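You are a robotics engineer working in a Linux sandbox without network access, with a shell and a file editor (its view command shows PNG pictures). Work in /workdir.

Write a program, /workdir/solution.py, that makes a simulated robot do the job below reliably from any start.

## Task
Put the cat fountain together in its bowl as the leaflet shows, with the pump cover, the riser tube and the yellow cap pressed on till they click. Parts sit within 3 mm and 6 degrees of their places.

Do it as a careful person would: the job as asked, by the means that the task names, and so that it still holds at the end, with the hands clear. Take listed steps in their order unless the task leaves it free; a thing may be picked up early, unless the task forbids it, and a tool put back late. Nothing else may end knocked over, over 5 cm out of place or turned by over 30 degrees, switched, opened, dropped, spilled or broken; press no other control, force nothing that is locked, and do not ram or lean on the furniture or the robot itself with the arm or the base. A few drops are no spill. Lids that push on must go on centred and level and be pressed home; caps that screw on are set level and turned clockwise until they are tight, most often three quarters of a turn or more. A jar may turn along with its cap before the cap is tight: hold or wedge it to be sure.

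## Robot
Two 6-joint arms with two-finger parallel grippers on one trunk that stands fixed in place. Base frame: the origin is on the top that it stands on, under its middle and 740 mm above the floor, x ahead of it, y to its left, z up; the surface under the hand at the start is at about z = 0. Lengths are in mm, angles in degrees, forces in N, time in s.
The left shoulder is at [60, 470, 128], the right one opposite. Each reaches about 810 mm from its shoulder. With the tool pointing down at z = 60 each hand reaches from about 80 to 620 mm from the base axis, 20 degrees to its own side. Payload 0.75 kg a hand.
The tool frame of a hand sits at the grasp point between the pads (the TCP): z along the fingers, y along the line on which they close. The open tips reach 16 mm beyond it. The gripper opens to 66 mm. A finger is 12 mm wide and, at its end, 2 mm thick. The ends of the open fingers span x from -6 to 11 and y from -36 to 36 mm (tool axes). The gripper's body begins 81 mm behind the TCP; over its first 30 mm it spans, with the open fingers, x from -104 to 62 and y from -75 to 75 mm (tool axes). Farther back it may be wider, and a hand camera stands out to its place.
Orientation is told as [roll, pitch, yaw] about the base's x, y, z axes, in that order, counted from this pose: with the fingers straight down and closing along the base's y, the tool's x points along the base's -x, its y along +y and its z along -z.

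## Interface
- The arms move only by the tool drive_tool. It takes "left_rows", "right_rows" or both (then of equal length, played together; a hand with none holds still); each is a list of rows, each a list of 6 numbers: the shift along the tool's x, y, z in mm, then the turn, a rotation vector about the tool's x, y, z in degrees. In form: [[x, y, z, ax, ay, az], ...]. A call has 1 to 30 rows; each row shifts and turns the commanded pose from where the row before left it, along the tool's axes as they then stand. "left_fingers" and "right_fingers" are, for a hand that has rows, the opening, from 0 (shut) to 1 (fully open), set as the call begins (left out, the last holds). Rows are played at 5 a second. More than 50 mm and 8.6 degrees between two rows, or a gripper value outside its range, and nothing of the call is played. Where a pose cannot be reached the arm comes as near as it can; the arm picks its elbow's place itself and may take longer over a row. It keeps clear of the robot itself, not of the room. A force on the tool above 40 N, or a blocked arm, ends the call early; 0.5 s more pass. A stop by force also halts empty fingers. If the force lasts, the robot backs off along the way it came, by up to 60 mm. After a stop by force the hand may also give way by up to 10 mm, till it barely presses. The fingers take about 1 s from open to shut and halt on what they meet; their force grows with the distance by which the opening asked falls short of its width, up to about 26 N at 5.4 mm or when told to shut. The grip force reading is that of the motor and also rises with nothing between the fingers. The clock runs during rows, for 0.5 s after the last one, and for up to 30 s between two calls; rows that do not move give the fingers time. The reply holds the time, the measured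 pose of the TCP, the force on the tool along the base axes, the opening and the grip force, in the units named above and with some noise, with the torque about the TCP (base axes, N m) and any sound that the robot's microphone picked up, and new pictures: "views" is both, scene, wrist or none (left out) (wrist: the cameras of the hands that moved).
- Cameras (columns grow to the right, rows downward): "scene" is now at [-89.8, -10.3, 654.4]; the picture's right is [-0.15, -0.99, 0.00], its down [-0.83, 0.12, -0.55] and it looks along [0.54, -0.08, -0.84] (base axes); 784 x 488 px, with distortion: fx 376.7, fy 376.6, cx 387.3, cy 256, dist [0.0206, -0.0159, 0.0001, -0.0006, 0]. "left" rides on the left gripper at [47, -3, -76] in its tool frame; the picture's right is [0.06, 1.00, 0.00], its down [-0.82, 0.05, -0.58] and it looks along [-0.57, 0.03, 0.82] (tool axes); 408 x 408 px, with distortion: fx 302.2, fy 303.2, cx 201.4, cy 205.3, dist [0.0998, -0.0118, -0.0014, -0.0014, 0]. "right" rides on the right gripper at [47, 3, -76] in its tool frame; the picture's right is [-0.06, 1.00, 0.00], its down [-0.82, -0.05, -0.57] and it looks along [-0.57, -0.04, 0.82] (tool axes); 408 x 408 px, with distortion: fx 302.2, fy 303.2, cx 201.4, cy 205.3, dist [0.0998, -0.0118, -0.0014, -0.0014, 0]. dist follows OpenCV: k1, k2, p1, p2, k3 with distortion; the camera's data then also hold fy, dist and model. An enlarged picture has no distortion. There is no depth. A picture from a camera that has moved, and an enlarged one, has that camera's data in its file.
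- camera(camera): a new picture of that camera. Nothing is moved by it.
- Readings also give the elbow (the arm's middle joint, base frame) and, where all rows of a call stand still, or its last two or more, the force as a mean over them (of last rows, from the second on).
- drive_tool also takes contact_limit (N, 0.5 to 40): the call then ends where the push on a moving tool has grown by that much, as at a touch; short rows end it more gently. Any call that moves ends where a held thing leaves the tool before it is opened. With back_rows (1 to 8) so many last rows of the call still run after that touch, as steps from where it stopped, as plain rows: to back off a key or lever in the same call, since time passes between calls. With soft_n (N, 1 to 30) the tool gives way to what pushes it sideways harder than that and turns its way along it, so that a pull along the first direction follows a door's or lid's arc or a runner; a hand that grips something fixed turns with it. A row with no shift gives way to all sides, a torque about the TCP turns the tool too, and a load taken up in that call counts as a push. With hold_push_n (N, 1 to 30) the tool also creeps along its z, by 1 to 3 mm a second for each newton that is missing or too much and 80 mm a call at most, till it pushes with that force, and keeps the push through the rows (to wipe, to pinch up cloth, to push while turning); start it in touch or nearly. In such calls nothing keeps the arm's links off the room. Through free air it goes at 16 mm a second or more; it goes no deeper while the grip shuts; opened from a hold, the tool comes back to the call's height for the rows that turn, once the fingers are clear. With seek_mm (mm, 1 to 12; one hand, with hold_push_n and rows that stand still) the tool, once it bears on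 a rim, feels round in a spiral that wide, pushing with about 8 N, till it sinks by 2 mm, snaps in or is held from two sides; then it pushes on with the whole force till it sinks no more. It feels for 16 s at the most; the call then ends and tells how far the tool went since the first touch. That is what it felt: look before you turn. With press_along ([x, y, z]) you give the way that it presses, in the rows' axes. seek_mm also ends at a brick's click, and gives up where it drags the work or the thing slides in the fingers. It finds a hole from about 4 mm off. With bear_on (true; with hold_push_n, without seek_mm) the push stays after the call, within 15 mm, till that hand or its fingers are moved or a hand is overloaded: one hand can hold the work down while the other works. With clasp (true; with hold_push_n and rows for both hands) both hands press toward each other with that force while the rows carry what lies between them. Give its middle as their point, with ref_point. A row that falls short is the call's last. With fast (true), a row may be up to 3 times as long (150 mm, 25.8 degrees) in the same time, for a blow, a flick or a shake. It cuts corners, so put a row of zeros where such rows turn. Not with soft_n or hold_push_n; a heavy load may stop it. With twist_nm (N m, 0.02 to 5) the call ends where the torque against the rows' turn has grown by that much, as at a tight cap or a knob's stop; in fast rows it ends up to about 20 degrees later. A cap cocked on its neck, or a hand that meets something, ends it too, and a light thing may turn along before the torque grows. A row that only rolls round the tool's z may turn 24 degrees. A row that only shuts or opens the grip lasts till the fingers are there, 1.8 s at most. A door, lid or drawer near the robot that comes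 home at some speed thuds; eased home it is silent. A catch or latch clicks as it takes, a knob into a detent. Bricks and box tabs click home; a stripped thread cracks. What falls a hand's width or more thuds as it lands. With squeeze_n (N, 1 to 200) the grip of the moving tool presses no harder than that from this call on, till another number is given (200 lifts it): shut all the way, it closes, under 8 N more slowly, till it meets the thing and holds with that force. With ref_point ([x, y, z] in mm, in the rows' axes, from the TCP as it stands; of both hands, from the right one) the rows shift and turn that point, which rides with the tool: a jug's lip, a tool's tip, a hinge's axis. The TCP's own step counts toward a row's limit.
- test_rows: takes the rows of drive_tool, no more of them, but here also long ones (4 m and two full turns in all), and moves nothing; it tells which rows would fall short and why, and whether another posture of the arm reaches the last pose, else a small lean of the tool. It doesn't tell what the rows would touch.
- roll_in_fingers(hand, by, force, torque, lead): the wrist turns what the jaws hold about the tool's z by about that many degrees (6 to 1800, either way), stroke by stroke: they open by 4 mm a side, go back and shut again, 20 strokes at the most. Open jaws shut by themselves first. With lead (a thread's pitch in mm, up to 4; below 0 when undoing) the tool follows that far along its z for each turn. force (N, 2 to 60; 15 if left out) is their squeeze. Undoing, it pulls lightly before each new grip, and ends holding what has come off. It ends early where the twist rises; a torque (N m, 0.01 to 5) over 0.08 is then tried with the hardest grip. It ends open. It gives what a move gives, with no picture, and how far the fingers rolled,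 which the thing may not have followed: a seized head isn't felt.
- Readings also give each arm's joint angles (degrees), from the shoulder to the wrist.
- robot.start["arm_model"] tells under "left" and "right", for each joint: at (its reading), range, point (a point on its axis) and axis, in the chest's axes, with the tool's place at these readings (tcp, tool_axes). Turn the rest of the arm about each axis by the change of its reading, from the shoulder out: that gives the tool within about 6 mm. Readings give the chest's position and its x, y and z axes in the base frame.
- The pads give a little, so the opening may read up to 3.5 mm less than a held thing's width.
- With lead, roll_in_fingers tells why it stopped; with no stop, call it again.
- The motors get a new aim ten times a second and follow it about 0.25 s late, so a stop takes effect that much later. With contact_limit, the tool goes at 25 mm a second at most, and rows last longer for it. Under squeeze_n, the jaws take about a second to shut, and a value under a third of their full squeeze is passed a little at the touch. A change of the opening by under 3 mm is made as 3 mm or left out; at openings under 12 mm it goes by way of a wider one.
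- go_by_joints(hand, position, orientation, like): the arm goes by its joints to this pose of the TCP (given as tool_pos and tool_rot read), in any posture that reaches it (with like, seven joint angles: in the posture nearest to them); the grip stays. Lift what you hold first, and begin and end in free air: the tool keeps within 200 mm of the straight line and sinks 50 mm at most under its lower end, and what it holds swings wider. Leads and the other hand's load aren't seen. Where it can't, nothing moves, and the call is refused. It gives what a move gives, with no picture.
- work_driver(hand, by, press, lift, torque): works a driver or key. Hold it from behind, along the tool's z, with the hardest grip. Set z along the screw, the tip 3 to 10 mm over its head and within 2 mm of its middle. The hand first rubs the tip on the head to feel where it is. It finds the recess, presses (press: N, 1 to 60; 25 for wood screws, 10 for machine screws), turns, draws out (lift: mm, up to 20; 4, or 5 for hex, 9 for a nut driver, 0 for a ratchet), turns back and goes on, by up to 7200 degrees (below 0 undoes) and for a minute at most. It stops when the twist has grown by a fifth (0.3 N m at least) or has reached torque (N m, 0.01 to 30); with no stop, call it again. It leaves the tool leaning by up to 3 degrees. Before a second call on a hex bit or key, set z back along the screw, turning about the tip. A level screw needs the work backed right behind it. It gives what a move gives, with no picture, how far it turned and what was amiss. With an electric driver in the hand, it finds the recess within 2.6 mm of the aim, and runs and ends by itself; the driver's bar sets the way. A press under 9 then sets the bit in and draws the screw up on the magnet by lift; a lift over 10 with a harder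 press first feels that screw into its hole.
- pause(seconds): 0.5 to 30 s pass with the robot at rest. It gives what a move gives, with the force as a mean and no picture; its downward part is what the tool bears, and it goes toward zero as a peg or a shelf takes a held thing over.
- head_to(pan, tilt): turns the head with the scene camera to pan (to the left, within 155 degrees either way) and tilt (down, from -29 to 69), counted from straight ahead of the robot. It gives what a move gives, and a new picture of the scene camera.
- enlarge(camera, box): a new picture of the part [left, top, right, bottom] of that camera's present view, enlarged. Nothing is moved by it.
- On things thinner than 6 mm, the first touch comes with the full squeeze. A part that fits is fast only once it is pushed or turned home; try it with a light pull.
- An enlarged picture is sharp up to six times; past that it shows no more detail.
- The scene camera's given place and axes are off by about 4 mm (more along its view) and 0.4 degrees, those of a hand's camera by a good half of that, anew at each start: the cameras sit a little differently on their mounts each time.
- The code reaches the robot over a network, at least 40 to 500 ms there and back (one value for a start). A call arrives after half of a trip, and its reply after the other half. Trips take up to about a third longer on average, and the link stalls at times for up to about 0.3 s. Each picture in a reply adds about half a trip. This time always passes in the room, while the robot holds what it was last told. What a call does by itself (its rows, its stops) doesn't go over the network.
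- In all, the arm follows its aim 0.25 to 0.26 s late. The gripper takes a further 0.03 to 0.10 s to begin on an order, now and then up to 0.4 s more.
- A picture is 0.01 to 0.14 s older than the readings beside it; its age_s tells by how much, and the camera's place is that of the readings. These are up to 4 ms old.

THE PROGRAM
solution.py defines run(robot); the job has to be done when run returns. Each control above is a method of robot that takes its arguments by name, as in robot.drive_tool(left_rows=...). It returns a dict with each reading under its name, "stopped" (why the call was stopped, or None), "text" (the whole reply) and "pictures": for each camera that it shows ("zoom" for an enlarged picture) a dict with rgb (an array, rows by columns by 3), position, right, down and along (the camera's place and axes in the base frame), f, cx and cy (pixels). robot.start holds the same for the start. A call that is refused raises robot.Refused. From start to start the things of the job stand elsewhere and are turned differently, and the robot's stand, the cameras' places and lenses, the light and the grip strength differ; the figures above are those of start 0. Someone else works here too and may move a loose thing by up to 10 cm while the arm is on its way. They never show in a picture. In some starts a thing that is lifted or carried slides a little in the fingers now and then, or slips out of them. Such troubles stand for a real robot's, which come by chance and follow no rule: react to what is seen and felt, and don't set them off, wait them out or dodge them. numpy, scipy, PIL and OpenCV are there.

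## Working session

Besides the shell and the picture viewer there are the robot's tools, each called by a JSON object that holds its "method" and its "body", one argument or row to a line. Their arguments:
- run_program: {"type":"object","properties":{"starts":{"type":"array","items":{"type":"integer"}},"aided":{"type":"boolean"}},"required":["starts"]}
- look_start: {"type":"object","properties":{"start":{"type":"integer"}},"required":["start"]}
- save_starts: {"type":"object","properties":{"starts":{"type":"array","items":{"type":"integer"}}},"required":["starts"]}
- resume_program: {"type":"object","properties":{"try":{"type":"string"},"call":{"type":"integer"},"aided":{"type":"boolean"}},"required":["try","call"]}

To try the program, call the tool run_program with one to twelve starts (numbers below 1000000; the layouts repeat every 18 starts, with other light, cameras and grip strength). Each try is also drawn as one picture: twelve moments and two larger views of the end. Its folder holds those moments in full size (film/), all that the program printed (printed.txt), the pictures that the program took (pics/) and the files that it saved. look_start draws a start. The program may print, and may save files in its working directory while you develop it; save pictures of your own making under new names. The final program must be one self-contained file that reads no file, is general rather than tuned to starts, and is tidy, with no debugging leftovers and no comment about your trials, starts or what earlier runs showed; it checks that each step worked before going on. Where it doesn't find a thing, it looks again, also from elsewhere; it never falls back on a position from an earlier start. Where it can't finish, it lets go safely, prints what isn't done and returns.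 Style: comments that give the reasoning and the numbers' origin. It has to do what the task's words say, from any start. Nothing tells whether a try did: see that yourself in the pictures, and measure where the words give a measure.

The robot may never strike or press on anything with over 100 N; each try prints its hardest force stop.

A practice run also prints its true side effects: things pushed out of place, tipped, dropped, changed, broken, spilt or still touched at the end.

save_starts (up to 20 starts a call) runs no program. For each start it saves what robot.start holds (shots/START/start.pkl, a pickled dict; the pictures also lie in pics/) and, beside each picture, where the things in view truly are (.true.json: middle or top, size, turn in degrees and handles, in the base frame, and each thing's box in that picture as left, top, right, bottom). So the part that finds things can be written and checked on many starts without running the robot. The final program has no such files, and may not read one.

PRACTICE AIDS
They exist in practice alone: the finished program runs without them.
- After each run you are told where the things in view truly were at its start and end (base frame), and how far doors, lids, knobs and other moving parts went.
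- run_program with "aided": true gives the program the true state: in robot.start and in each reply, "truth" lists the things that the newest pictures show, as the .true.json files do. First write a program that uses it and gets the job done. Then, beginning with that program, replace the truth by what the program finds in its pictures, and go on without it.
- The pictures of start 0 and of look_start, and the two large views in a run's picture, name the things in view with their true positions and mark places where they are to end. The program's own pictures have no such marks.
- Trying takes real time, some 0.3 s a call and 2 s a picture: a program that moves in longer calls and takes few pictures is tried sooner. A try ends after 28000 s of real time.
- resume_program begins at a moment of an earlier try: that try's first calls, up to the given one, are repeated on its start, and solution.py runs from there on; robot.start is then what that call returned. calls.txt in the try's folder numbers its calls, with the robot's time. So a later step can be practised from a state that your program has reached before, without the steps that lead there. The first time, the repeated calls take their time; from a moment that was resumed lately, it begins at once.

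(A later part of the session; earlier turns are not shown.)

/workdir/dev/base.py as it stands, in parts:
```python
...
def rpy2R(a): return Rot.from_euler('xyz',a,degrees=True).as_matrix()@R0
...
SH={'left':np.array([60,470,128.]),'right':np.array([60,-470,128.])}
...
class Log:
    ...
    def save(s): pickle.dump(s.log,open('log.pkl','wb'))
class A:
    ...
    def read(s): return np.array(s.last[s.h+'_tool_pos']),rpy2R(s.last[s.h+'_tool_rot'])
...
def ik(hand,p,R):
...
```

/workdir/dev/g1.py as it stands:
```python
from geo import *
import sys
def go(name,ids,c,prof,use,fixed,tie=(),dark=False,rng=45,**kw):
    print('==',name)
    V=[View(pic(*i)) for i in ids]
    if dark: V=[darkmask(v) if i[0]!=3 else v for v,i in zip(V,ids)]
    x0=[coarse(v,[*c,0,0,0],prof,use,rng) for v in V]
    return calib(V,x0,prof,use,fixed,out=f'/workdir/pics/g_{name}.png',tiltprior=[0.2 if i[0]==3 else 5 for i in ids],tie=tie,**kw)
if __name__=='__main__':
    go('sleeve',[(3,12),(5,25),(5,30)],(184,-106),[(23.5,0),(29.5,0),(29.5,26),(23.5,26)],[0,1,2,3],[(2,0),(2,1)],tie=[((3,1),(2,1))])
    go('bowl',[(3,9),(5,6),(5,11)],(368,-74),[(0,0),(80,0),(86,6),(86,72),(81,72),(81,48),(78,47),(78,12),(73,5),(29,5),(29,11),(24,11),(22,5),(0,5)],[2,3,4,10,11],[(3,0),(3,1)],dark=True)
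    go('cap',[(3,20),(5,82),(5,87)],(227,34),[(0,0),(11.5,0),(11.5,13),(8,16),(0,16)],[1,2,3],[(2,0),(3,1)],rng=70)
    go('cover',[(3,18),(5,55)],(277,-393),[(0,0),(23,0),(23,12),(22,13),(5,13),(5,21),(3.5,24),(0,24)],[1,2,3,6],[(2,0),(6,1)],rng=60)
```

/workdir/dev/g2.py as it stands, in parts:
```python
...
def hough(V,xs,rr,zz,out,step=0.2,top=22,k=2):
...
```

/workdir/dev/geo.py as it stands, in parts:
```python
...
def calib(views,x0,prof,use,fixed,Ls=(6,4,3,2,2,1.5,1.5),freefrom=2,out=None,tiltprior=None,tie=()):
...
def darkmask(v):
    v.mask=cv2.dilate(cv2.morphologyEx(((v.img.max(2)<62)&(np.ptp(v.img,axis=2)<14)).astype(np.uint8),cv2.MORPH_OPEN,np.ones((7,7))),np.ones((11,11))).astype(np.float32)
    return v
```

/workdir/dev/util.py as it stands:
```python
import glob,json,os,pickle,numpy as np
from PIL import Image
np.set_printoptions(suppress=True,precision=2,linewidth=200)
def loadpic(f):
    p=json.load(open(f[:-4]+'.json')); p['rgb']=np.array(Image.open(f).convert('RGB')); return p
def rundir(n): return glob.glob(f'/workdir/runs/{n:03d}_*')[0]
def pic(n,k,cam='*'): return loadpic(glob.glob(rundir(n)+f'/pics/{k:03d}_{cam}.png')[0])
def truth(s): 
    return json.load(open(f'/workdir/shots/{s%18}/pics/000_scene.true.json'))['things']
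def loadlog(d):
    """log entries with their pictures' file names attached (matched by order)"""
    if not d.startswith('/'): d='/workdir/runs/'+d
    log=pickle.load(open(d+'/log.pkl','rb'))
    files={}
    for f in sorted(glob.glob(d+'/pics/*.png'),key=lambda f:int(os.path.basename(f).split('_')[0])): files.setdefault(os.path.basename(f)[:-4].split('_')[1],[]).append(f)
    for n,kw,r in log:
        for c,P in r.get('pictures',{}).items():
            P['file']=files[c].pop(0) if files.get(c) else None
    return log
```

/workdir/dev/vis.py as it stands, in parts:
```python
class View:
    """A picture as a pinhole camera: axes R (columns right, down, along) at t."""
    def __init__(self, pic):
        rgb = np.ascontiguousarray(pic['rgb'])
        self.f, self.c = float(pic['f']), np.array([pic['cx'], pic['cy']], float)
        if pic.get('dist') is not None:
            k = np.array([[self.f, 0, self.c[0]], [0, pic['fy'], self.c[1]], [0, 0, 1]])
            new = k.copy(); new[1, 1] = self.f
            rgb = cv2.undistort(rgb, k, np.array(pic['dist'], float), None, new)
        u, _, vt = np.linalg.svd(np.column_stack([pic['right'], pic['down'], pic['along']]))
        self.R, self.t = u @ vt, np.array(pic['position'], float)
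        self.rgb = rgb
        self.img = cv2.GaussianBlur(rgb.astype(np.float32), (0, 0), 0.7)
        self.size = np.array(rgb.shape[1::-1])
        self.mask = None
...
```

View /workdir/pics/a.png

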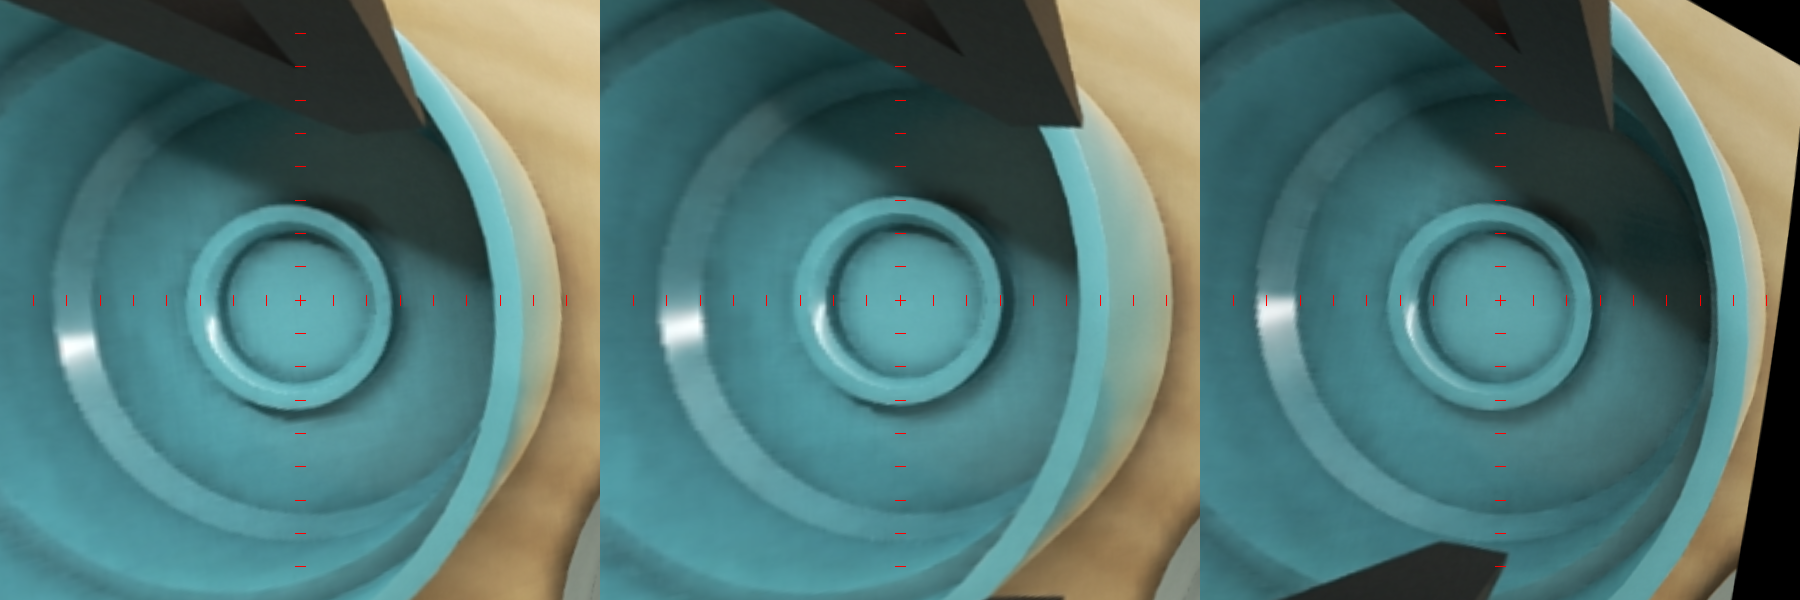

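```bash
cd /workdir/dev; cat > g3.py <<'EOF'
from geo import *
F,xs=pickle.load(open('g3.pkl','rb'))
V=[darkmask(View(loadpic(f))) for f in F[:8]]
prof=[(0,0),(74,0),(78,4),(81,14),(86,72),(80,72),(79,50),(74,48),(73,13),(67,6),(30,6),(30,16),(26,16),(23.6,13),(23.6,6),(0,6)]
p,xs=calib(V,xs,prof,[4,5,11],[(4,0),(4,1),(5,0),(5,1)],Ls=(6,5,4,3,2,2))
prof=[tuple(a) for a in p]
for i in (12,): prof[i]=(26,prof[11][1])
p,xs=calib(V,xs,prof,[4,5,8,9,11,12,13],[(4,0),(4,1),(5,0),(5,1)],Ls=(5,5,4,3,2,2,2),freefrom=0,tie=[((12,1),(11,1))],out='../pics/b.png')
im=Image.open('../pics/b.png'); im.crop((0,0,560*3,560)).save('../pics/a.png')
pickle.dump((F[:8],xs),open('g3b.pkl','wb'))
from g2 import hough
hough(V,xs,(70,90),(30,62),None,top=8);hough(V,xs,(66,90),(-3,20),None,top=8);hough(V,xs,(18,36),(0,22),None,top=10)
EOF
python3 g3.py
```

```text
profile [(0.0, 0.0), (74.0, 0.0), (78.0, 4.0), (81.0, 14.0), (86.0, 72.0), (80.0, 72.0), (79.0, 50.0), (74.0, 48.0), (73.0, 13.0), (67.0, 6.0), (30.0, 6.0), (30.95, 14.94), (26.0, 16.0), (23.6, 13.0), (23.6, 6.0), (0.0, 6.0)]
med res 0.13081981085571004
  pose [322.92 -13.07   9.09   2.57   1.24]
  pose [326.09 -12.46   7.61   2.87   2.88]
  pose [320.73 -15.25   5.12   2.41   0.65]
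  pose [325.88  -8.51   1.85   1.13   1.73]
  pose [325.4  -10.19   8.45   2.92   2.81]
  pose [333.04  -2.71   5.63   0.8    1.84]
  pose [324.35 -11.66   6.43   2.75   3.  ]
  pose [329.22 -14.19   8.69  -0.61  -0.86]
profile [(0.0, 0.0), (74.0, 0.0), (78.0, 4.0), (81.0, 14.0), (86.0, 72.0), (80.0, 72.0), (79.0, 50.0), (74.0, 48.0), (72.19, 13.66), (66.29, 7.8), (30.0, 6.0), (30.97, 14.82), (25.84, 14.82), (23.95, 12.01), (23.6, 6.0), (0.0, 6.0)]
med res 0.13332473982132856
  pose [324.89 -10.71   7.49   2.93   2.8 ]
  pose [326.27 -12.22   7.44   2.98   2.82]
  pose [321.68 -14.74   4.36   3.15   0.5 ]
  pose [323.38 -12.73   4.63   2.66   3.  ]
  pose [325.51 -10.06   8.34   2.99   2.77]
  pose [331.7   -9.46   8.39   0.88   3.35]
  pose [324.48 -11.52   6.31   2.83   2.91]
  pose [328.82 -15.08   9.23  -1.09  -0.34]
(73.0,44.6):12.5 (78.8,49.6):11.6 (82.6,46.2):10.6 (74.2,53.8):10.4 (73.0,48.8):10.1 (76.2,46.0):9.1 (85.6,33.6):9.0 (84.2,40.6):8.2
(66.2,7.8):11.8 (71.6,14.8):11.5 (80.0,5.2):10.8 (67.2,19.8):10.8 (73.0,-0.2):8.2 (75.6,-3.0):8.0 (84.0,19.8):7.7 (74.2,16.4):6.9
(30.0,14.6):20.9 (24.6,11.8):20.0 (24.0,10.4):20.0 (32.0,11.8):19.3 (27.8,6.6):18.3 (26.2,7.6):17.5 (20.0,13.0):17.4 (23.4,8.8):17.4 (26.6,8.6):17.4 (19.0,10.2):16.9
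```

View /workdir/pics/a.png

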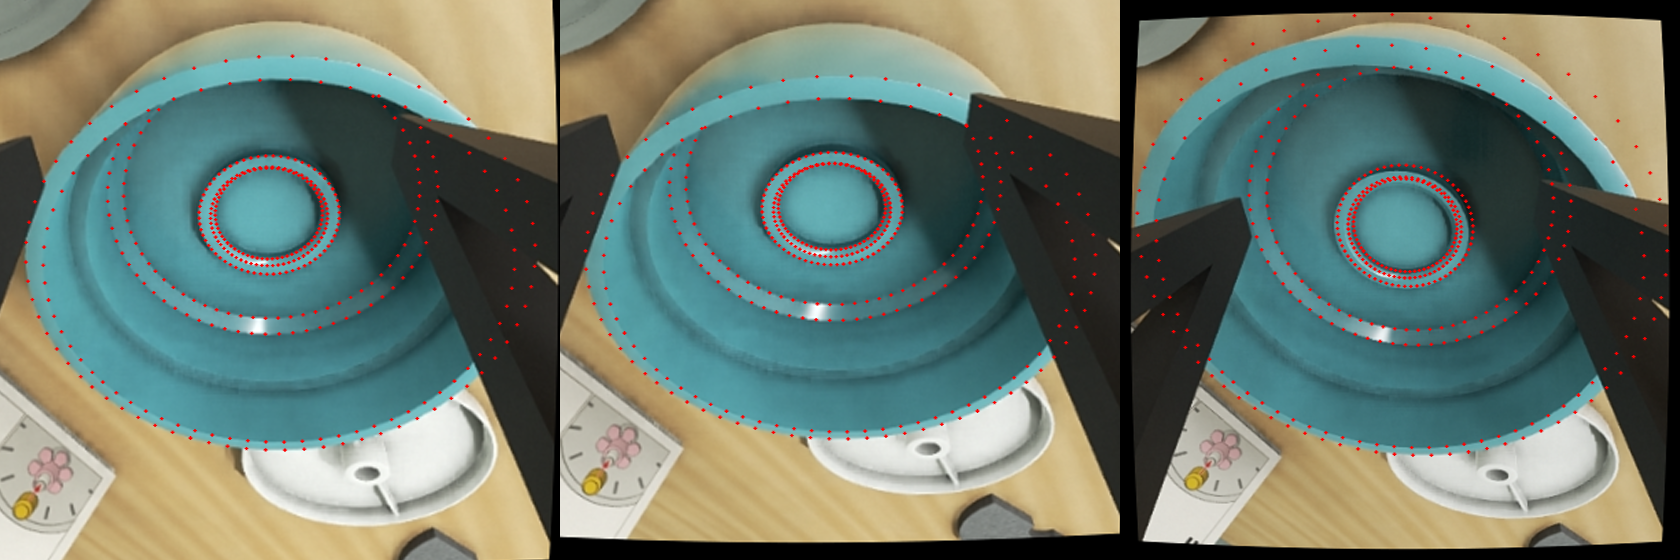

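```bash
cd /workdir/dev; cat > m0_geom.py <<'EOF'
import cv2
import numpy as np
from scipy.optimize import least_squares
from scipy.spatial.transform import Rotation

# ----------------------------------------------------------------------------
# Poses (mm and degrees throughout)
# ----------------------------------------------------------------------------

UP = np.array([0.0, 0.0, 1.0])
TOOL_DOWN = np.diag([-1.0, 1.0, -1.0])      # the tool's axes at roll = pitch = yaw = 0


def turn(vector):
    """Rotation matrix of a rotation vector."""
    return cv2.Rodrigues(np.radians(np.asarray(vector, float)))[0]


def turn_of(matrix):
    """Rotation vector of a rotation matrix."""
    return np.degrees(Rotation.from_matrix(matrix).as_rotvec())


def yawed(angle):
    return turn([0, 0, angle])


def pitched(angle):
    return turn([0, angle, 0])


def norm(v):
    return float(np.linalg.norm(v))


def unit(v):
    return v / np.maximum(np.linalg.norm(v, axis=-1, keepdims=True), 1e-9)


def heading(v):
    return float(np.degrees(np.arctan2(v[1], v[0])))


def wrap(angle, period=360.0):
    return (angle + period / 2) % period - period / 2


def swing(a, b):
    """The smallest rotation that takes the unit vector a to b."""
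    axis = np.cross(a, b)
    return turn(unit(axis) * np.degrees(np.arctan2(norm(axis), a @ b)))


class Pose:
    """A place p with axes R (columns)."""

    def __init__(self, p=(0, 0, 0), R=None):
        self.p = np.array(p, float)
        self.R = np.eye(3) if R is None else np.array(R, float)

    def __matmul__(self, other):
        return Pose(self.p + self.R @ other.p, self.R @ other.R)

    def __call__(self, points):
        return self.p + np.asarray(points, float) @ self.R.T

    def inv(self):
        return Pose(-self.R.T @ self.p, self.R.T)

    def shifted(self, by):
        return Pose(self.p + by, self.R)

    def raised(self, by):
        return self.shifted(UP * by)

    def nudged(self, step):
        """Shifted by step[:3] and turned about its own place by step[3:], in outer axes."""
        return Pose(self.p + step[:3], turn(step[3:]) @ self.R)

    def minus(self, other):
        """The step by which other is nudged to self."""
        return np.r_[self.p - other.p, turn_of(self.R @ other.R.T)]

    def upright(self):
        return Pose(self.p, swing(self.R[:, 2], UP) @ self.R)

    @property
    def tilt(self):
        return float(np.degrees(np.arccos(np.clip(self.R[2, 2], -1, 1))))

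    @property
    def yaw(self):
        return heading(self.upright().R[:, 0])


EOF
cat > m2_fit.py <<'EOF'
# ----------------------------------------------------------------------------
# Fitting a part's edges to a picture
# ----------------------------------------------------------------------------

class View:
    """A picture as seen by a pinhole camera. pose has the axes right, down, along."""

    def __init__(self, picture):
        rgb = np.ascontiguousarray(picture["rgb"])
        self.f = float(picture["f"])
        self.centre = np.array([picture["cx"], picture["cy"]], float)
        self.size = np.array(rgb.shape[1::-1])
        self.hidden = np.zeros(rgb.shape[:2], np.uint8)     # pixels that tell nothing
        if picture.get("dist") is not None:
            lens = np.array([[self.f, 0, self.centre[0]], [0, picture["fy"], self.centre[1]], [0, 0, 1]])
            plain = lens.copy()
            plain[1, 1] = self.f
            u, v = cv2.initUndistortRectifyMap(lens, np.array(picture["dist"], float), None, plain,
                                               tuple(map(int, self.size)), cv2.CV_32FC1)
            rgb = cv2.remap(rgb, u, v, cv2.INTER_CUBIC, borderMode=cv2.BORDER_REPLICATE)
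            self.hidden[~self.inside(np.dstack([u, v]), 1)] = 1
        u, _, vt = np.linalg.svd(np.column_stack([picture["right"], picture["down"], picture["along"]]))
        self.pose = Pose(picture["position"], u @ vt)
        self.rgb = rgb
        # The square root evens out the contrast of edges on black and on white parts.
        self.image = cv2.GaussianBlur(rgb.astype(np.float32), (0, 0), 0.7)
        self._edge_maps = {}

    def local(self, points):
        return (np.asarray(points) - self.pose.p) @ self.pose.R

    def project(self, points):
        d = self.local(points)
        return self.centre + self.f * d[..., :2] / np.maximum(d[..., 2:], 1.0)

    def scale(self, point):
        """Pixels a millimetre at this point."""
        return self.f / max(self.local(point)[2], 1.0)

    def ray(self, uv):
        uv = np.asarray(uv, float)
        return np.concatenate([(uv - self.centre) / self.f, np.ones(uv.shape[:-1] + (1,))], -1) @ self.pose.R.T

    def on_level(self, uv, z):
        d = self.ray(uv)
        return self.pose.p + d * ((z - self.pose.p[2]) / d[..., 2:])

    def inside(self, uv, margin=3):
        return ((uv > margin) & (uv < self.size - 1 - margin)).all(-1)

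    def open_at(self, uv):
        ij = np.clip(np.round(uv).astype(int), 0, self.size - 1)
        return self.inside(uv) & (self.hidden[ij[..., 1], ij[..., 0]] == 0)

    def sample(self, uv, image=None):
        image = self.image if image is None else image
        grid = np.asarray(uv, np.float32).reshape(len(uv), -1, 2)
        out = cv2.remap(image, grid, None, cv2.INTER_LINEAR, borderMode=cv2.BORDER_REPLICATE)
        return out.reshape(uv.shape[:-1] + image.shape[2:])

    def hide(self, points, margin):
        """Marks the outline of these points, grown by margin pixels, as hidden."""
        hull = cv2.convexHull(np.clip(self.project(points), -9000, 9000).round().astype(np.int32))
        cv2.fillConvexPoly(self.hidden, hull, 1)
        cv2.polylines(self.hidden, [hull], True, 1, max(1, int(2 * margin)))

    def edge_maps(self, shrink):
        """For 8 directions, how much each pixel of the shrunk picture looks like an edge across it."""
        if shrink not in self._edge_maps:
            image = cv2.GaussianBlur(self.image, (0, 0), 0.3 + 0.3 * shrink)
            gain = 12.0 / np.sqrt(cv2.blur(image.mean(2), (5, 5)) + 25.0)
            gx, gy = (cv2.Sobel(image, cv2.CV_32F, *d) * (gain[..., None] / 8) for d in ((1, 0), (0, 1)))
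            xx, xy, yy = (gx * gx).sum(2), (gx * gy).sum(2), (gy * gy).sum(2)
            maps = []
            for a in np.arange(8) * np.pi / 8:
                across = np.maximum(np.cos(a) ** 2 * xx + np.sin(2 * a) * xy + np.sin(a) ** 2 * yy, 0)
                along = np.maximum(xx + yy - across, 0)
                strength = np.maximum(np.sqrt(across) - 1.5 * np.sqrt(along), 0)
                strength = strength / (strength + 5.0)
                # Less its surroundings, so that soft shadows count for little.
                strength -= 0.7 * cv2.GaussianBlur(strength, (0, 0), 2.0 + shrink)
                strength[self.hidden > 0] = 0.03
                strength = cv2.dilate(strength, np.ones((shrink + 1, shrink + 1), np.uint8))
                maps.append(strength[::shrink, ::shrink])
            self._edge_maps[shrink] = np.array(maps)
        return self._edge_maps[shrink]

    def edges_near(self, uv, normal, reach):
        """Along each normal, the offset and strength of the likeliest edge within reach pixels."""
        offsets = np.arange(-reach - 1.5, reach + 1.51, 0.5)
        tangent = normal[:, ::-1] * [1, -1]
        grid = (uv[:, None, None] + offsets[None, :, None, None] * normal[:, None, None]
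                + np.arange(-2.0, 2.1)[None, None, :, None] * tangent[:, None, None])
        profile = self.sample(grid).mean(2)
        gain = 12.0 / np.sqrt(profile.mean((1, 2)) + 25.0)
        slope = np.linalg.norm(profile[:, 4:] - profile[:, :-4], axis=2) * gain[:, None]
        offsets = offsets[2:-2]
        mid = slope[:, 1:-1]
        peak = (mid >= slope[:, :-2]) & (mid > slope[:, 2:])
        merit = peak * np.sqrt(mid) * np.exp(-(offsets[1:-1] / reach) ** 2)
        k, i = merit.argmax(1) + 1, np.arange(len(uv))
        a, b, c = slope[i, k - 1], slope[i, k], slope[i, k + 1]
        found = merit.max(1) > 0
        return (offsets[k] + np.clip(0.25 * (a - c) / np.minimum(a - 2 * b + c, -1e-6), -0.3, 0.3)) * found, b * found


class Shape:
    """A part, with its origin under its middle.

    profile: its outline (radius, height), which is turned about z; circles: the corners that show as
    edges; sides: pairs of corners between which its outline shows; lines: other edges, each as two
    ends and the normals of the faces that meet there; blocks: boxes (low, high) that also hide things.
    """
    CELLS = 4       # cells a millimetre in the map of the profile
    STEPS = np.r_[np.arange(0.5, 12, 0.5), np.arange(12, 200, 1.5)]

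    def __init__(self, profile, circles=(), sides=(), lines=(), blocks=()):
        self.circles, self.sides, self.blocks = circles, sides, blocks
        self.lines = [np.array(line, float) for line in lines]
        corners = np.array(profile, float)
        ends = np.concatenate([line[:2] for line in self.lines] + [np.insert(corners, 1, 0, axis=1)])
        self.radius, self.height = np.hypot(ends[:, 0], ends[:, 1]).max(), ends[:, 2].max()
        solid = np.zeros((int(self.height + 4) * self.CELLS, int(self.radius + 3) * self.CELLS), np.uint8)
        cv2.fillPoly(solid, [np.round((corners + [0, 1]) * self.CELLS * 16).astype(np.int32)], 1, shift=4)
        self.solid = cv2.erode(solid, np.ones((3, 3), np.uint8))

    def hides(self, points, eye):
        """Which points (in the part's frame) the part hides from eye."""
        way = unit(eye - points)
        path = points[:, None] + way[:, None] * self.STEPS[None, :, None]
        r = (np.hypot(path[..., 0], path[..., 1]) * self.CELLS + 0.5).astype(int)
        z = ((path[..., 2] + 1) * self.CELLS + 0.5).astype(int)
        hit = self.solid[np.clip(z, 0, len(self.solid) - 1), np.minimum(r, self.solid.shape[1] - 1)].any(1)
        for low, high in self.blocks:
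            hit |= ((path > np.add(low, 0.3)) & (path < np.subtract(high, 0.3))).all(2).any(1)
        return hit

    def edge_points(self, eye, spacing):
        """Points on the edges that face eye, about spacing mm apart, with the edges' directions."""
        points, ways = [np.zeros((0, 3))], [np.zeros((0, 3))]

        def add_line(a, b):
            n = int(np.clip(norm(b - a) / spacing, 2, 60))
            points.append(a + (b - a) * ((np.arange(n) + 0.5) / n)[:, None])
            ways.append(np.tile(unit(b - a), (n, 1)))

        for r, z in self.circles:
            a = np.linspace(0, 2 * np.pi, int(np.clip(2 * np.pi * r / spacing, 16, 150)), endpoint=False)
            points.append(np.column_stack([r * np.cos(a), r * np.sin(a), np.full(len(a), z)]))
            ways.append(np.column_stack([-np.sin(a), np.cos(a), 0 * a]))
        for (r0, z0), (r1, z1) in self.sides:
            # The outline runs where the line of sight grazes the cone.
            c = (r0 + (r1 - r0) * (eye[2] - z0) / (z1 - z0)) / max(np.hypot(eye[0], eye[1]), 1e-6)
            if abs(c) < 0.95:
                for a in np.arctan2(eye[1], eye[0]) + np.arccos(c) * np.array([-1, 1]):
                    add_line(np.array([r0 * np.cos(a), r0 * np.sin(a), z0]), np.array([r1 * np.cos(a), r1 * np.sin(a), z1]))
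        for line in self.lines:
            if (line[2:] @ unit(eye - line[0]) > 0.05).any():
                add_line(line[0], line[1])
        points, ways = np.concatenate(points), np.concatenate(ways)
        seen = ~self.hides(points, eye)
        return points[seen], ways[seen]


def visible_edges(view, shape, pose, others=(), pixels=5.0):
    """The edge points of the part at pose that view can see past the other (shape, pose) pairs."""
    points, ways = shape.edge_points(pose.inv()(view.pose.p), pixels / view.scale(pose.p))
    seen = view.open_at(view.project(pose(points)))
    points, ways = points[seen], ways[seen]
    for other, place in others:
        into = place.inv()
        seen = ~other.hides(into(pose(points)), into(view.pose.p))
        points, ways = points[seen], ways[seen]
    return points, ways


def drawn(view, pose, points, ways):
    """Where the edge points lie in the picture, and the edges' normals there."""
    uv = view.project(pose(points))
    return uv, unit(view.project(pose(points + 0.1 * ways)) - uv)[:, ::-1] * [1, -1]


class Fit:
    """A fitted pose. share: the part of its edge points that lie on an edge of the picture."""

    def __init__(self, pose, share=0.0, count=0, spread=None):
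        self.pose, self.share, self.count = pose, share, count
        self.spread = np.eye(6) * 1e4 if spread is None else spread      # covariance of the pose


def refine(view, shape, pose, prior, spread, others=(), reaches=(5, 4, 3, 2, 2, 1.5)):
    """Pulls the part's edges onto the picture's, held by the prior pose with its covariance."""
    stiffness = np.linalg.inv(spread)
    for k, reach in enumerate(reaches):
        if k % 3 == 0:
            points, ways = visible_edges(view, shape, pose, others)
            if len(points) < 12:
                return Fit(pose)
        uv, normal = drawn(view, pose, points, ways)
        offset, strength = view.edges_near(uv, normal, reach)
        found = uv + normal * offset[:, None]
        trust = np.clip((strength - 3.0) / 12.0, 0, 1)
        for _ in range(3):
            at = pose(points)
            d, uv = view.local(at), view.project(at)
            miss = ((found - uv) * normal).sum(1)
            pull = np.column_stack([normal * view.f, -(normal * (uv - view.centre)).sum(1)]) / d[:, 2:] @ view.pose.R.T
            slopes = np.hstack([pull, np.radians(np.cross(at - pose.p, pull))])
            # Neighbouring points err alike, so each counts as if good to 0.7 px only.
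            weight = trust / (1 + (miss / max(0.4, reach / 4)) ** 2) / 0.7 ** 2
            info = slopes.T @ (slopes * weight[:, None]) + stiffness
            pose = pose.nudged(np.linalg.solve(info, slopes.T @ (weight * miss) + stiffness @ prior.minus(pose)))
    on_edge = np.clip((strength - 3.0) / 5.0, 0, 1) * np.exp(-(miss / 0.8) ** 2)
    return Fit(pose, float(on_edge.mean()), len(points), np.linalg.inv(info))


def best_shifts(view, shape, pose, span, others=(), keep=2):
    """Slides the part's edges over the picture by up to span mm: the best (merit, shift in pixels)."""
    points, ways = visible_edges(view, shape, pose, others, pixels=7.0)
    if len(points) < 10:
        return []
    span = span * view.scale(pose.p)
    shrink = 2 if span < 60 else 3
    maps, n = view.edge_maps(shrink), int(span / shrink) + 1
    maps = np.pad(maps, ((0, 0), (n, n + 1), (n, n + 1)), constant_values=0.03)
    uv, normal = drawn(view, pose, points, ways)
    ways = np.round(np.arctan2(normal[:, 1], normal[:, 0]) * 8 / np.pi).astype(int) % 8
    total = np.zeros((2 * n + 1, 2 * n + 1), np.float32)
    for (u, v), way in zip(np.round(uv / shrink).astype(int), ways):
        total += maps[way, v:v + 2 * n + 1, u:u + 2 * n + 1]
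    peaks = np.argwhere(total == cv2.dilate(total, np.ones((5, 5), np.uint8)))
    peaks = peaks[np.argsort(-total[tuple(peaks.T)])[:keep]]
    return [(total[v, u] / len(uv), (np.array([u, v]) - n) * shrink) for v, u in peaks]


def locate(view, shape, guesses, span, spread, others=(), level=True, tries=4):
    """The best fit within span mm of any of the guessed poses.

    With level the part keeps the guess's height while it is slid, else its distance from the camera.
    """
    starts = []
    for guess in guesses:
        middle = guess([0, 0, shape.height / 2])
        for merit, shift in best_shifts(view, shape, guess, span, others):
            uv = view.project(middle) + shift
            to = view.on_level(uv, middle[2]) if level else view.pose.p + view.ray(uv) * view.local(middle)[2]
            starts.append((merit, guess.shifted(to - middle)))
    starts.sort(key=lambda start: -start[0])
    fits = [refine(view, shape, start, start, spread, others) for _, start in starts[:tries]]
    return max(fits, key=lambda fit: fit.share * min(fit.count, 60), default=Fit(guesses[0]))


def spread_of(across, up, tilt, yaw):
    """A pose's covariance from its standard deviations."""
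    return np.diag(np.array([across, across, up, tilt, tilt, yaw], float) ** 2)


EOF
cat > lib.py <<'EOF'
import glob
for _f in sorted(glob.glob('/workdir/dev/m[0-9]_*.py')): exec(compile(open(_f).read(),_f,'exec'))
from util import *
def overlay(view,items,size=408,crop=True,gamma=False):
    """items: (shape,pose[,others])"""
    P=[view.project(it[1](visible_edges(view,it[0],it[1],it[2] if len(it)>2 else (),6*1.0)[0])) for it in items]
    al=np.concatenate(P)
    lo,hi=(np.maximum(al.min(0)-20,0),np.minimum(al.max(0)+20,view.size)) if crop and len(al) else (np.zeros(2),view.size)
    k=size/(hi-lo).max(); im=view.rgb.copy()
    if gamma: im=(255*(im/255.)**.6).astype(np.uint8)
    im[view.hidden>0]=im[view.hidden>0]*0.7+[0,0,60]
    im=cv2.warpAffine(im,np.array([[k,0,-k*lo[0]],[0,k,-k*lo[1]]]),(size,size),flags=cv2.INTER_CUBIC)
    for uv,c in zip(P,[(255,0,0),(0,255,0),(255,0,255),(0,0,255)]*5):
        for u in (uv-lo)*k: cv2.circle(im,tuple(np.round(u*16).astype(int)),16,c,-1,cv2.LINE_AA,4)
    return im
def grid(ims,out='/workdir/pics/a.png',cols=4,labels=None):
    h=max(i.shape[0] for i in ims); w=max(i.shape[1] for i in ims); W=np.zeros((h*((len(ims)+cols-1)//cols),w*min(cols,len(ims)),3),np.uint8)
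    for n,i in enumerate(ims):
        i=np.ascontiguousarray(i)
        if labels: cv2.putText(i,str(labels[n]),(3,14),0,0.45,(255,255,255),3); cv2.putText(i,str(labels[n]),(3,14),0,0.45,(200,0,0),1)
        W[(n//cols)*h:(n//cols)*h+i.shape[0],(n%cols)*w:(n%cols)*w+i.shape[1]]=i
    Image.fromarray(W).save(out)
EOF
cat > k1.py <<'EOF'
from lib import *
import time
BOWL=Shape([(0,0),(74,0),(78,3),(86,72),(80,72),(79,50),(73,50),(72,14),(66,8),(31,8),(31,15),(26,15),(24,12),(24,8),(0,8)],circles=[(86,72),(80,72),(72,14),(66,8),(31,15),(26,15)])
out={}
for s in (1,4,7):
    log=loadlog(f'006_start{s}'); b=np.array([t for t in truth(s) if t['name']=='fountain bowl'][0]['centre']); b[2]=0
    for h in ('right','left'):
        D=[]
        for n,kw,r in log[1:]:
            if h not in r.get('pictures',{}): continue
            v=View(loadpic(r['pictures'][h]['file'])); t=time.time()
            v.hidden|=cv2.dilate(cv2.morphologyEx(((v.image.max(2)<65)&(np.ptp(v.image,axis=2)<12)).astype(np.uint8),cv2.MORPH_OPEN,np.ones((7,7))),np.ones((9,9)))
            G=[Pose(b+[0,0,40]+unit(b-v.pose.p)*d,turn([a,c,0]))@Pose([0,0,-40]) for a in(-5,-2.5,0,2.5,5) for c in (-5,-2.5,0,2.5,5) for d in (-12,-6,0,6,12)]
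            f=locate(v,BOWL,G,25,spread_of(10,10,3,.1),level=False,tries=6)
            print(s,h,f.pose.p-b,turn_of(f.pose.R),round(f.share,2),f.count,round(time.time()-t,1),flush=True) if len(D)<4 else 0
            D.append((r,v.pose.p,v.pose.R,f.pose.p,f.pose.R,f.share,b))
        out[s,h]=D; print([round(d[5],2) for d in D])
pickle.dump(out,open('k1.pkl','wb'))
EOF
python3 k1.py
```

```text
1 right [-6.11  1.21  7.53] [2.9  2.82 0.06] 0.91 413 0.7
1 right [-4.75 -0.31  7.48] [2.95 2.86 0.  ] 0.9 408 0.6
1 right [-7.27 -2.03  4.28] [ 2.66  3.03 -0.02] 0.86 498 0.7
1 right [-7.66 -0.82  4.69] [2.62 3.   0.06] 0.87 417 0.6
[0.91, 0.9, 0.86, 0.87, 0.89, 0.89, 0.87, 0.88, 0.89, 0.86, 0.87, 0.89, 0.8, 0.88, 0.85, 0.8, 0.88, 0.85, 0.89, 0.85, 0.86, 0.86]
1 left [-2.31  1.2   1.91] [-0.37  0.68 -0.01] 0.86 515 0.8
1 left [0.47 2.23 0.8 ] [-0.66  1.7   0.  ] 0.79 372 0.6
1 left [-0.32  1.68  1.9 ] [-0.53  1.33 -0.  ] 0.84 441 0.7
1 left [-1.36  2.7   0.1 ] [-0.83  1.49  0.  ] 0.84 355 0.7
[0.86, 0.79, 0.84, 0.84, 0.85, 0.87, 0.87, 0.81, 0.78, 0.87, 0.8, 0.81, 0.83, 0.88, 0.88, 0.77, 0.83, 0.88, 0.86, 0.82, 0.85, 0.85]
4 right [ 1.32 -4.6   2.57] [-0.25  0.97 -0.01] 0.9 400 0.9
4 right [ 1.44 -4.77  2.24] [-0.22  1.06  0.  ] 0.89 391 0.9
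4 right [ 0.6  -4.89  2.71] [-0.21  0.93 -0.02] 0.86 476 1.0
4 right [ 1.6  -6.    2.14] [-0.32  0.84  0.02] 0.87 378 0.8
[0.9, 0.89, 0.86, 0.87, 0.88, 0.89, 0.89, 0.86, 0.88, 0.87, 0.86, 0.88, 0.79, 0.86, 0.84, 0.83, 0.87, 0.82, 0.87, 0.85, 0.86, 0.86]
4 left [ 6.04 -3.95 -6.87] [ 1.19 -2.33 -0.  ] 0.82 458 0.8
4 left [ 3.09 -7.45 -5.2 ] [ 1.09 -2.33  0.03] 0.74 344 0.6
4 left [ 2.57 -5.04 -6.21] [ 1.23 -2.35 -0.  ] 0.82 387 0.7
4 left [ 9.93 -6.98 -1.51] [ 0.8  -2.48  0.04] 0.78 341 0.5
[0.82, 0.74, 0.82, 0.78, 0.83, 0.82, 0.83, 0.76, 0.73, 0.82, 0.8, 0.76, 0.8, 0.83, 0.79, 0.71, 0.79, 0.83, 0.84, 0.82, 0.83, 0.83]
7 right [-2.77  0.37 -3.5 ] [0.04 1.52 0.  ] 0.8 378 0.6
7 right [-2.11  0.65 -3.75] [ 0.1   1.61 -0.03] 0.8 381 0.5
7 right [-2.39 -0.33 -4.04] [ 0.14  1.43 -0.03] 0.8 485 0.6
7 right [-2.39 -1.58 -4.88] [0.02 1.38 0.03] 0.78 401 0.5
[0.8, 0.8, 0.8, 0.78, 0.78, 0.74, 0.83, 0.76, 0.79, 0.8, 0.76, 0.79, 0.71, 0.78, 0.72, 0.72, 0.75, 0.71, 0.79, 0.79, 0.78, 0.79]
7 left [-3.53 -6.86  0.36] [-1.4   0.63 -0.04] 0.85 475 0.6
7 left [-1.17 -7.49  3.7 ] [-1.45  0.72 -0.03] 0.73 365 0.6
7 left [-3.12 -7.39  2.6 ] [-1.43  0.66 -0.03] 0.81 401 0.8
7 left [-3.24 -7.98  2.51] [-1.5   0.9  -0.03] 0.77 358 0.6
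[0.85, 0.73, 0.81, 0.77, 0.82, 0.76, 0.82, 0.77, 0.69, 0.79, 0.78, 0.75, 0.79, 0.77, 0.8, 0.74, 0.79, 0.8, 0.81, 0.76, 0.81, 0.8]
```

```bash
cd /workdir/dev; cat > k2.py <<'EOF'
from lib import *
from base import fk,ik,q6,SH,rpy2R
D=pickle.load(open('k1.pkl','rb'))
def frames(hand,q):
    s=1 if hand=='right' else -1
    R1=yawed(s*q[0]); R2=R1@pitched(q[1]); e=SH[hand]+R2@[59.55,0,300]; R3=R2@pitched(q[2]); w=e+R3@[0,0,300]
    R4=R3@yawed(s*q[3]); R5=R4@pitched(q[4]); R6=R5@yawed(s*q[5]); p=w+R6@[0,0,199.8]
    ax=np.array([s*R1[:,2],R1[:,1],R1[:,1],s*R3[:,2],R4[:,1],s*R5[:,2]]); at=np.array([SH[hand],SH[hand],e,w,w,w])
    return Pose(p,R6),ax,at
def grav(hand,q):
    T,ax,at=frames(hand,q)
    ms=[(1,0.79,SH[hand]+(at[2]-SH[hand])*0.7),(2,0.32,at[2]+(at[3]-at[2])*.35),(3,0.41,at[2]+(at[3]-at[2])*.85),(4,0.12,T([0,0,-150])),(5,0.55,T([-5,0,-95]))]
    return np.array([sum(m*ax[j]@np.cross(c-at[j],[0,0,-9.81])/1000 for k,m,c in ms if k>=j) for j in range(6)])
if __name__=='__main__':
  for key,dd in D.items():
    h=key[1]
    tool=[Pose(d[0][h+'_tool_pos'],rpy2R(d[0][h+'_tool_rot'])) for d in dd]; cam=[Pose(d[1],d[2]) for d in dd]
    M=[t.inv()@c for t,c in zip(tool,cam)]; M=Pose(np.mean([m.p for m in M],0),Rotation.from_matrix([m.R for m in M]).mean().as_matrix())
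    Q=[]
    for c,d in zip(cam,dd): t=c@M.inv(); q=ik(h,t.p,t.R); Q.append(q)
    G=np.array([grav(h,q) for q in Q])
    seen=[c.inv()@Pose(d[3],d[4]) for c,d in zip(cam,dd)]
    for mode in ('off','flex','play','both'):
        def res(x):
            out=[]
            for q,g,s,d in zip(Q,G,seen,dd):
                T=frames(h,q+x[:6]+x[15:21]*g+x[21:27]*np.tanh(g/0.02))[0]@M.nudged(x[6:12])@s
                out.append(np.r_[(T([0,0,40])-d[6]-[0,0,40]-x[12:15])/0.3,T.R[:2,2]*57.3/0.1])
            return np.r_[np.concatenate(out),x[:6]/3,x[6:9]/2,x[9:12]/.3,x[12:15]/.4,x[15:21]/(1 if mode in('flex','both') else 1e-4),x[21:27]/(1 if mode in('play','both') else 1e-4)]
        r=least_squares(res,np.zeros(27),loss='soft_l1'); e=r.fun[:5*len(dd)].reshape(-1,5)*[.3,.3,.3,.1,.1]
        print(key,mode,'rms',e.std(0),'off',r.x[:6],'cam',r.x[6:12],'flex',r.x[15:21] if mode in('flex','both') else '','play',r.x[21:] if mode in('play','both') else '')
EOF
python3 k2.py
```

```text
(1, 'right') off rms [0.12 0.12 0.1  0.02 0.03] off [ 1.46  0.46 -0.47 -4.29  0.62 -0.97] cam [-3.17  0.87  4.18 -0.26  0.26 -0.03] flex  play 
(1, 'right') flex rms [0.13 0.14 0.1  0.03 0.03] off [ 1.51  0.93 -0.36 -4.27  0.58 -0.98] cam [-3.18  0.9   3.29 -0.24  0.26 -0.03] flex [ 0.   -0.03 -0.1  -0.55 -0.11 -0.03] play 
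(1, 'right') play rms [0.11 0.12 0.11 0.02 0.03] off [ 1.46  0.42 -0.44 -4.28  0.61 -0.97] cam [-3.19  0.85  4.07 -0.25  0.27 -0.03] flex  play [-0.    0.05 -0.05 -0.01  0.   -0.27]
(1, 'right') both rms [0.13 0.15 0.1  0.03 0.03] off [ 1.51  0.9  -0.38 -4.27  0.55 -0.98] cam [-3.23  0.88  3.02 -0.24  0.26 -0.03] flex [ 0.   -0.04 -0.09 -0.28 -0.06 -0.01] play [-0.    0.1  -0.04 -0.01 -0.01 -0.52]
(1, 'left') off rms [0.19 0.14 0.17 0.04 0.03] off [ 0.36  0.01  0.25 -1.08 -0.59 -2.65] cam [-0.7   1.18  0.62 -0.13  0.08  0.  ] flex  play 
(1, 'left') flex rms [0.19 0.14 0.16 0.04 0.03] off [ 0.37 -0.07  0.02 -1.09 -0.61 -2.63] cam [-0.66  1.19  0.5  -0.12  0.08  0.  ] flex [-0.    0.01  0.08 -0.06 -0.13  0.03] play 
(1, 'left') play rms [0.19 0.15 0.17 0.04 0.03] off [ 0.36  0.01  0.22 -1.07 -0.59 -2.64] cam [-0.65  1.17  0.62 -0.13  0.07  0.  ] flex  play [ 0.    0.    0.02 -0.   -0.    0.14]
(1, 'left') both rms [0.18 0.14 0.15 0.04 0.03] off [ 0.37 -0.06  0.06 -1.08 -0.59 -2.63] cam [-0.63  1.17  0.55 -0.12  0.07  0.  ] flex [ 0.    0.01  0.07 -0.2  -0.23  0.  ] play [-0.   -0.01  0.01  0.01  0.02  0.15]
(4, 'right') off rms [0.15 0.12 0.13 0.03 0.03] off [ 0.62  0.09  0.05 -0.8  -0.63 -1.66] cam [-0.47 -0.02  2.78 -0.08 -0.21 -0.01] flex  play 
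(4, 'right') flex rms [0.14 0.12 0.12 0.03 0.04] off [ 0.6  -0.07 -0.28 -0.8  -0.66 -1.65] cam [-0.44  0.01  2.81 -0.08 -0.2  -0.02] flex [ 0.    0.01  0.13  0.17 -0.09  0.02] play 
(4, 'right') play rms [0.13 0.11 0.12 0.03 0.04] off [ 0.61  0.07  0.12 -0.8  -0.7  -1.66] cam [-0.39 -0.01  2.43 -0.07 -0.22 -0.01] flex  play [-0.    0.01  0.01 -0.   -0.03  0.18]
(4, 'right') both rms [0.13 0.11 0.12 0.03 0.03] off [ 0.6  -0.06 -0.19 -0.81 -0.65 -1.65] cam [-0.39  0.    2.83 -0.08 -0.2  -0.01] flex [0.   0.02 0.11 0.15 0.23 0.  ] play [ 0.   -0.01 -0.02 -0.   -0.03  0.26]
(4, 'left') off rms [0.29 0.11 0.28 0.07 0.05] off [-0.89 -0.11  0.3   2.81 -0.26  0.28] cam [ 5.32  0.47 -5.96 -0.11  0.01 -0.01] flex  play 
(4, 'left') flex rms [0.28 0.12 0.23 0.08 0.05] off [-0.92 -0.35  0.01  2.8  -0.31  0.29] cam [ 5.4   0.47 -6.17 -0.1  -0.01 -0.01] flex [-0.    0.02  0.15  0.18 -0.39  0.08] play 
(4, 'left') play rms [0.28 0.11 0.29 0.07 0.05] off [-0.91 -0.13  0.36  2.81 -0.29  0.32] cam [ 5.55  0.42 -6.12 -0.12 -0.02 -0.01] flex  play [ 0.   -0.01  0.04 -0.01 -0.04  0.5 ]
(4, 'left') both rms [0.28 0.1  0.23 0.08 0.05] off [-0.93 -0.35  0.1   2.81 -0.31  0.32] cam [ 5.59  0.42 -6.07 -0.11 -0.02 -0.01] flex [-0.    0.02  0.13  0.19 -0.24  0.01] play [-0.   -0.04  0.01 -0.01 -0.02  0.51]
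(7, 'right') off rms [0.14 0.2  0.17 0.04 0.05] off [ 0.37 -0.05  0.38 -1.1  -0.74 -1.85] cam [ 1.21 -1.02 -4.59  0.32 -0.17  0.  ] flex  play 
(7, 'right') flex rms [0.15 0.19 0.16 0.04 0.05] off [ 0.38 -0.09  0.11 -1.11 -0.69 -1.85] cam [ 1.22 -1.02 -4.26  0.3  -0.17  0.  ] flex [0.   0.   0.07 0.04 0.21 0.01] play 
(7, 'right') play rms [0.14 0.19 0.17 0.04 0.05] off [ 0.37 -0.05  0.35 -1.1  -0.75 -1.85] cam [ 1.21 -1.02 -4.64  0.32 -0.17  0.  ] flex  play [ 0.   -0.01  0.04 -0.   -0.   -0.02]
(7, 'right') both rms [0.14 0.18 0.17 0.04 0.04] off [ 0.38 -0.09  0.17 -1.12 -0.69 -1.84] cam [ 1.23 -1.03 -4.27  0.3  -0.17  0.  ] flex [-0.    0.01  0.05 -0.17  0.54  0.  ] play [ 0.   -0.01  0.02  0.01 -0.03  0.04]
(7, 'left') off rms [0.31 0.28 0.33 0.09 0.07] off [-0.07  0.47 -0.1  -0.99  0.53 -0.78] cam [ 2.21  0.32 -2.7  -0.18  0.13 -0.  ] flex  play 
(7, 'left') flex rms [0.27 0.3  0.31 0.09 0.07] off [-0.07  0.74 -0.39 -0.99  0.48 -0.79] cam [ 2.24  0.3  -3.24 -0.18  0.11  0.  ] flex [ 0.   -0.03  0.08  0.01 -0.35  0.07] play 
(7, 'left') play rms [0.27 0.26 0.31 0.1  0.06] off [-0.07  0.42 -0.14 -0.97  0.59 -0.78] cam [ 2.4   0.31 -2.35 -0.19  0.11 -0.  ] flex  play [-0.    0.05 -0.02  0.01  0.01  0.69]
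(7, 'left') both rms [0.25 0.29 0.3  0.09 0.07] off [-0.07  0.64 -0.3  -0.98  0.54 -0.79] cam [ 2.39  0.31 -2.98 -0.19  0.09  0.  ] flex [-0.   -0.02  0.05 -0.18 -0.42  0.01] play [-0.    0.07 -0.03  0.01  0.02  0.6 ]
```

```bash
cd /workdir/dev; cat > k3.py <<'EOF'
from k2 import *
ims=[]
for key,dd in D.items():
    h=key[1]
    tool=[Pose(d[0][h+'_tool_pos'],rpy2R(d[0][h+'_tool_rot'])) for d in dd]; cam=[Pose(d[1],d[2]) for d in dd]
    M=[t.inv()@c for t,c in zip(tool,cam)]; M=Pose(np.mean([m.p for m in M],0),Rotation.from_matrix([m.R for m in M]).mean().as_matrix())
    Q=[]
    for c,d in zip(cam,dd): t=c@M.inv(); q=ik(h,t.p,t.R); Q.append(q)
    seen=[c.inv()@Pose(d[3],d[4])@Pose([0,0,40]) for c,d in zip(cam,dd)]
    for sb in (.4,30):
        def res(x):
            out=[]
            for q,s,d in zip(Q,seen,dd):
                T=frames(h,q+x[:6])[0]@M.nudged(x[6:12])@Pose(s.p*[1,1,1+x[15]/100],s.R)
                out.append(np.r_[(T.p-d[6]-[0,0,40]-x[12:15])/0.2,T.R[:2,2]*57.3/0.1])
            return np.r_[np.concatenate(out),x[:6]/3,x[6:9]/4,x[9:12]/.3,x[12:15]/[sb,sb,.4],x[15]/2]
        r=least_squares(res,np.zeros(16),loss='soft_l1'); e=r.fun[:5*len(dd)].reshape(-1,5)*[.2,.2,.2,.1,.1]
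        sd=np.sqrt(np.diag(np.linalg.inv(r.jac.T@r.jac)))
        print(key,'rms',e.std(0),'off',r.x[:6],'cam',r.x[6:12],'bowl',r.x[12:15],'k',r.x[15:])
    print('   M',M.p,turn_of(M.R),'sd',sd)
    ims.append(View(loadpic(dd[3][0]['pictures'][h]['file'])).rgb)
grid(ims,cols=4)
EOF
python3 k3.py
```

```text
(1, 'right') rms [0.11 0.11 0.09 0.02 0.03] off [ 1.45  0.41 -0.42 -4.28  0.62 -0.97] cam [-3.25  0.89  4.47 -0.25  0.26 -0.01] bowl [-0.28 -2.5  -0.03] k [-0.06]
(1, 'right') rms [0.11 0.11 0.09 0.02 0.03] off [ 0.74  0.37 -0.38 -4.29  0.62 -0.97] cam [-3.28  0.87  4.7  -0.25  0.25 -0.01] bowl [ 5.26 -6.13 -0.06] k [-0.14]
   M [ 47.04   2.99 -75.03] [-26.88 -28.56  90.22] sd [ 2.26  0.07  0.09  0.04  0.07  0.32  0.35  0.32  0.62  0.04  0.05  0.3  17.82 10.89  0.39  0.26]
(1, 'left') rms [0.16 0.12 0.15 0.05 0.04] off [ 0.34 -0.02  0.28 -1.03 -0.6  -2.68] cam [-1.21  1.17  1.37 -0.16  0.09  0.02] bowl [ 0.07 -0.14 -0.08] k [-0.35]
(1, 'left') rms [0.16 0.12 0.15 0.05 0.04] off [ 0.14 -0.01  0.26 -1.03 -0.6  -2.68] cam [-1.21  1.17  1.33 -0.15  0.09  0.02] bowl [ 1.76  0.73 -0.07] k [-0.34]
   M [ 46.88  -3.2  -74.69] [-28.07 -26.44  83.66] sd [ 2.14  0.07  0.09  0.04  0.06  0.32  0.34  0.3   0.55  0.04  0.04  0.3  17.98 10.2   0.38  0.23]
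(4, 'right') rms [0.13 0.11 0.11 0.04 0.04] off [ 0.6   0.12 -0.01 -0.75 -0.62 -1.66] cam [-0.64  0.13  3.02 -0.03 -0.2  -0.02] bowl [0.23 1.06 0.03] k [-0.1]
(4, 'right') rms [0.12 0.11 0.1  0.04 0.04] off [ 0.19  0.17 -0.08 -0.75 -0.6  -1.65] cam [-0.59  0.17  2.82 -0.03 -0.19 -0.02] bowl [ 3.42 -0.29  0.1 ] k [-0.01]
   M [ 47.09   2.61 -74.93] [-26.93 -28.58  90.19] sd [ 2.29  0.08  0.11  0.05  0.09  0.32  0.4   0.34  0.64  0.05  0.05  0.3  16.82  9.12  0.4   0.28]
(4, 'left') rms [0.23 0.11 0.21 0.09 0.07] off [-0.92 -0.08  0.27  2.89 -0.28  0.21] cam [ 4.76  0.39 -5.33 -0.16  0.03 -0.  ] bowl [ 0.18 -1.68 -0.17] k [-0.38]
(4, 'left') rms [0.22 0.11 0.21 0.09 0.07] off [-0.54 -0.04  0.22  2.89 -0.29  0.22] cam [ 4.71  0.39 -5.39 -0.16  0.04 -0.  ] bowl [-3.13 -3.38 -0.2 ] k [-0.39]
   M [ 46.99  -2.29 -74.55] [-28.08 -26.39  83.64] sd [ 2.13  0.08  0.1   0.05  0.07  0.32  0.35  0.34  0.56  0.05  0.04  0.3  19.35  8.25  0.44  0.23]
(7, 'right') rms [0.12 0.16 0.15 0.05 0.06] off [ 0.34 -0.06  0.38 -1.04 -0.72 -1.82] cam [ 0.67 -0.82 -3.69  0.37 -0.18 -0.01] bowl [-0.07 -0.19  0.02] k [-0.47]
(7, 'right') rms [0.12 0.16 0.15 0.05 0.06] off [ 0.05 -0.08  0.41 -1.04 -0.72 -1.81] cam [ 0.68 -0.83 -3.62  0.37 -0.19 -0.01] bowl [ 2.26 -1.32  0.01] k [-0.49]
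   M [ 46.99   2.95 -74.96] [-26.83 -28.49  90.21] sd [ 2.21  0.08  0.11  0.06  0.09  0.32  0.44  0.35  0.67  0.06  0.06  0.3  18.3   7.84  0.39  0.3 ]
(7, 'left') rms [0.23 0.19 0.23 0.14 0.13] off [-0.17  0.33  0.07 -0.84  0.45 -0.72] cam [ 2.06 -0.19 -2.62 -0.3   0.18  0.01] bowl [-0.17  0.96  0.05] k [-0.01]
(7, 'left') rms [0.24 0.18 0.22 0.14 0.14] off [-0.66  0.28  0.14 -0.83  0.43 -0.72] cam [ 2.04 -0.23 -2.49 -0.31  0.17  0.01] bowl [3.66 3.   0.01] k [-0.06]
   M [ 46.9   -3.19 -74.71] [-28.07 -26.5   83.61] sd [ 2.25  0.09  0.11  0.05  0.08  0.32  0.39  0.35  0.54  0.05  0.05  0.3  18.14  8.06  0.38  0.24]
```

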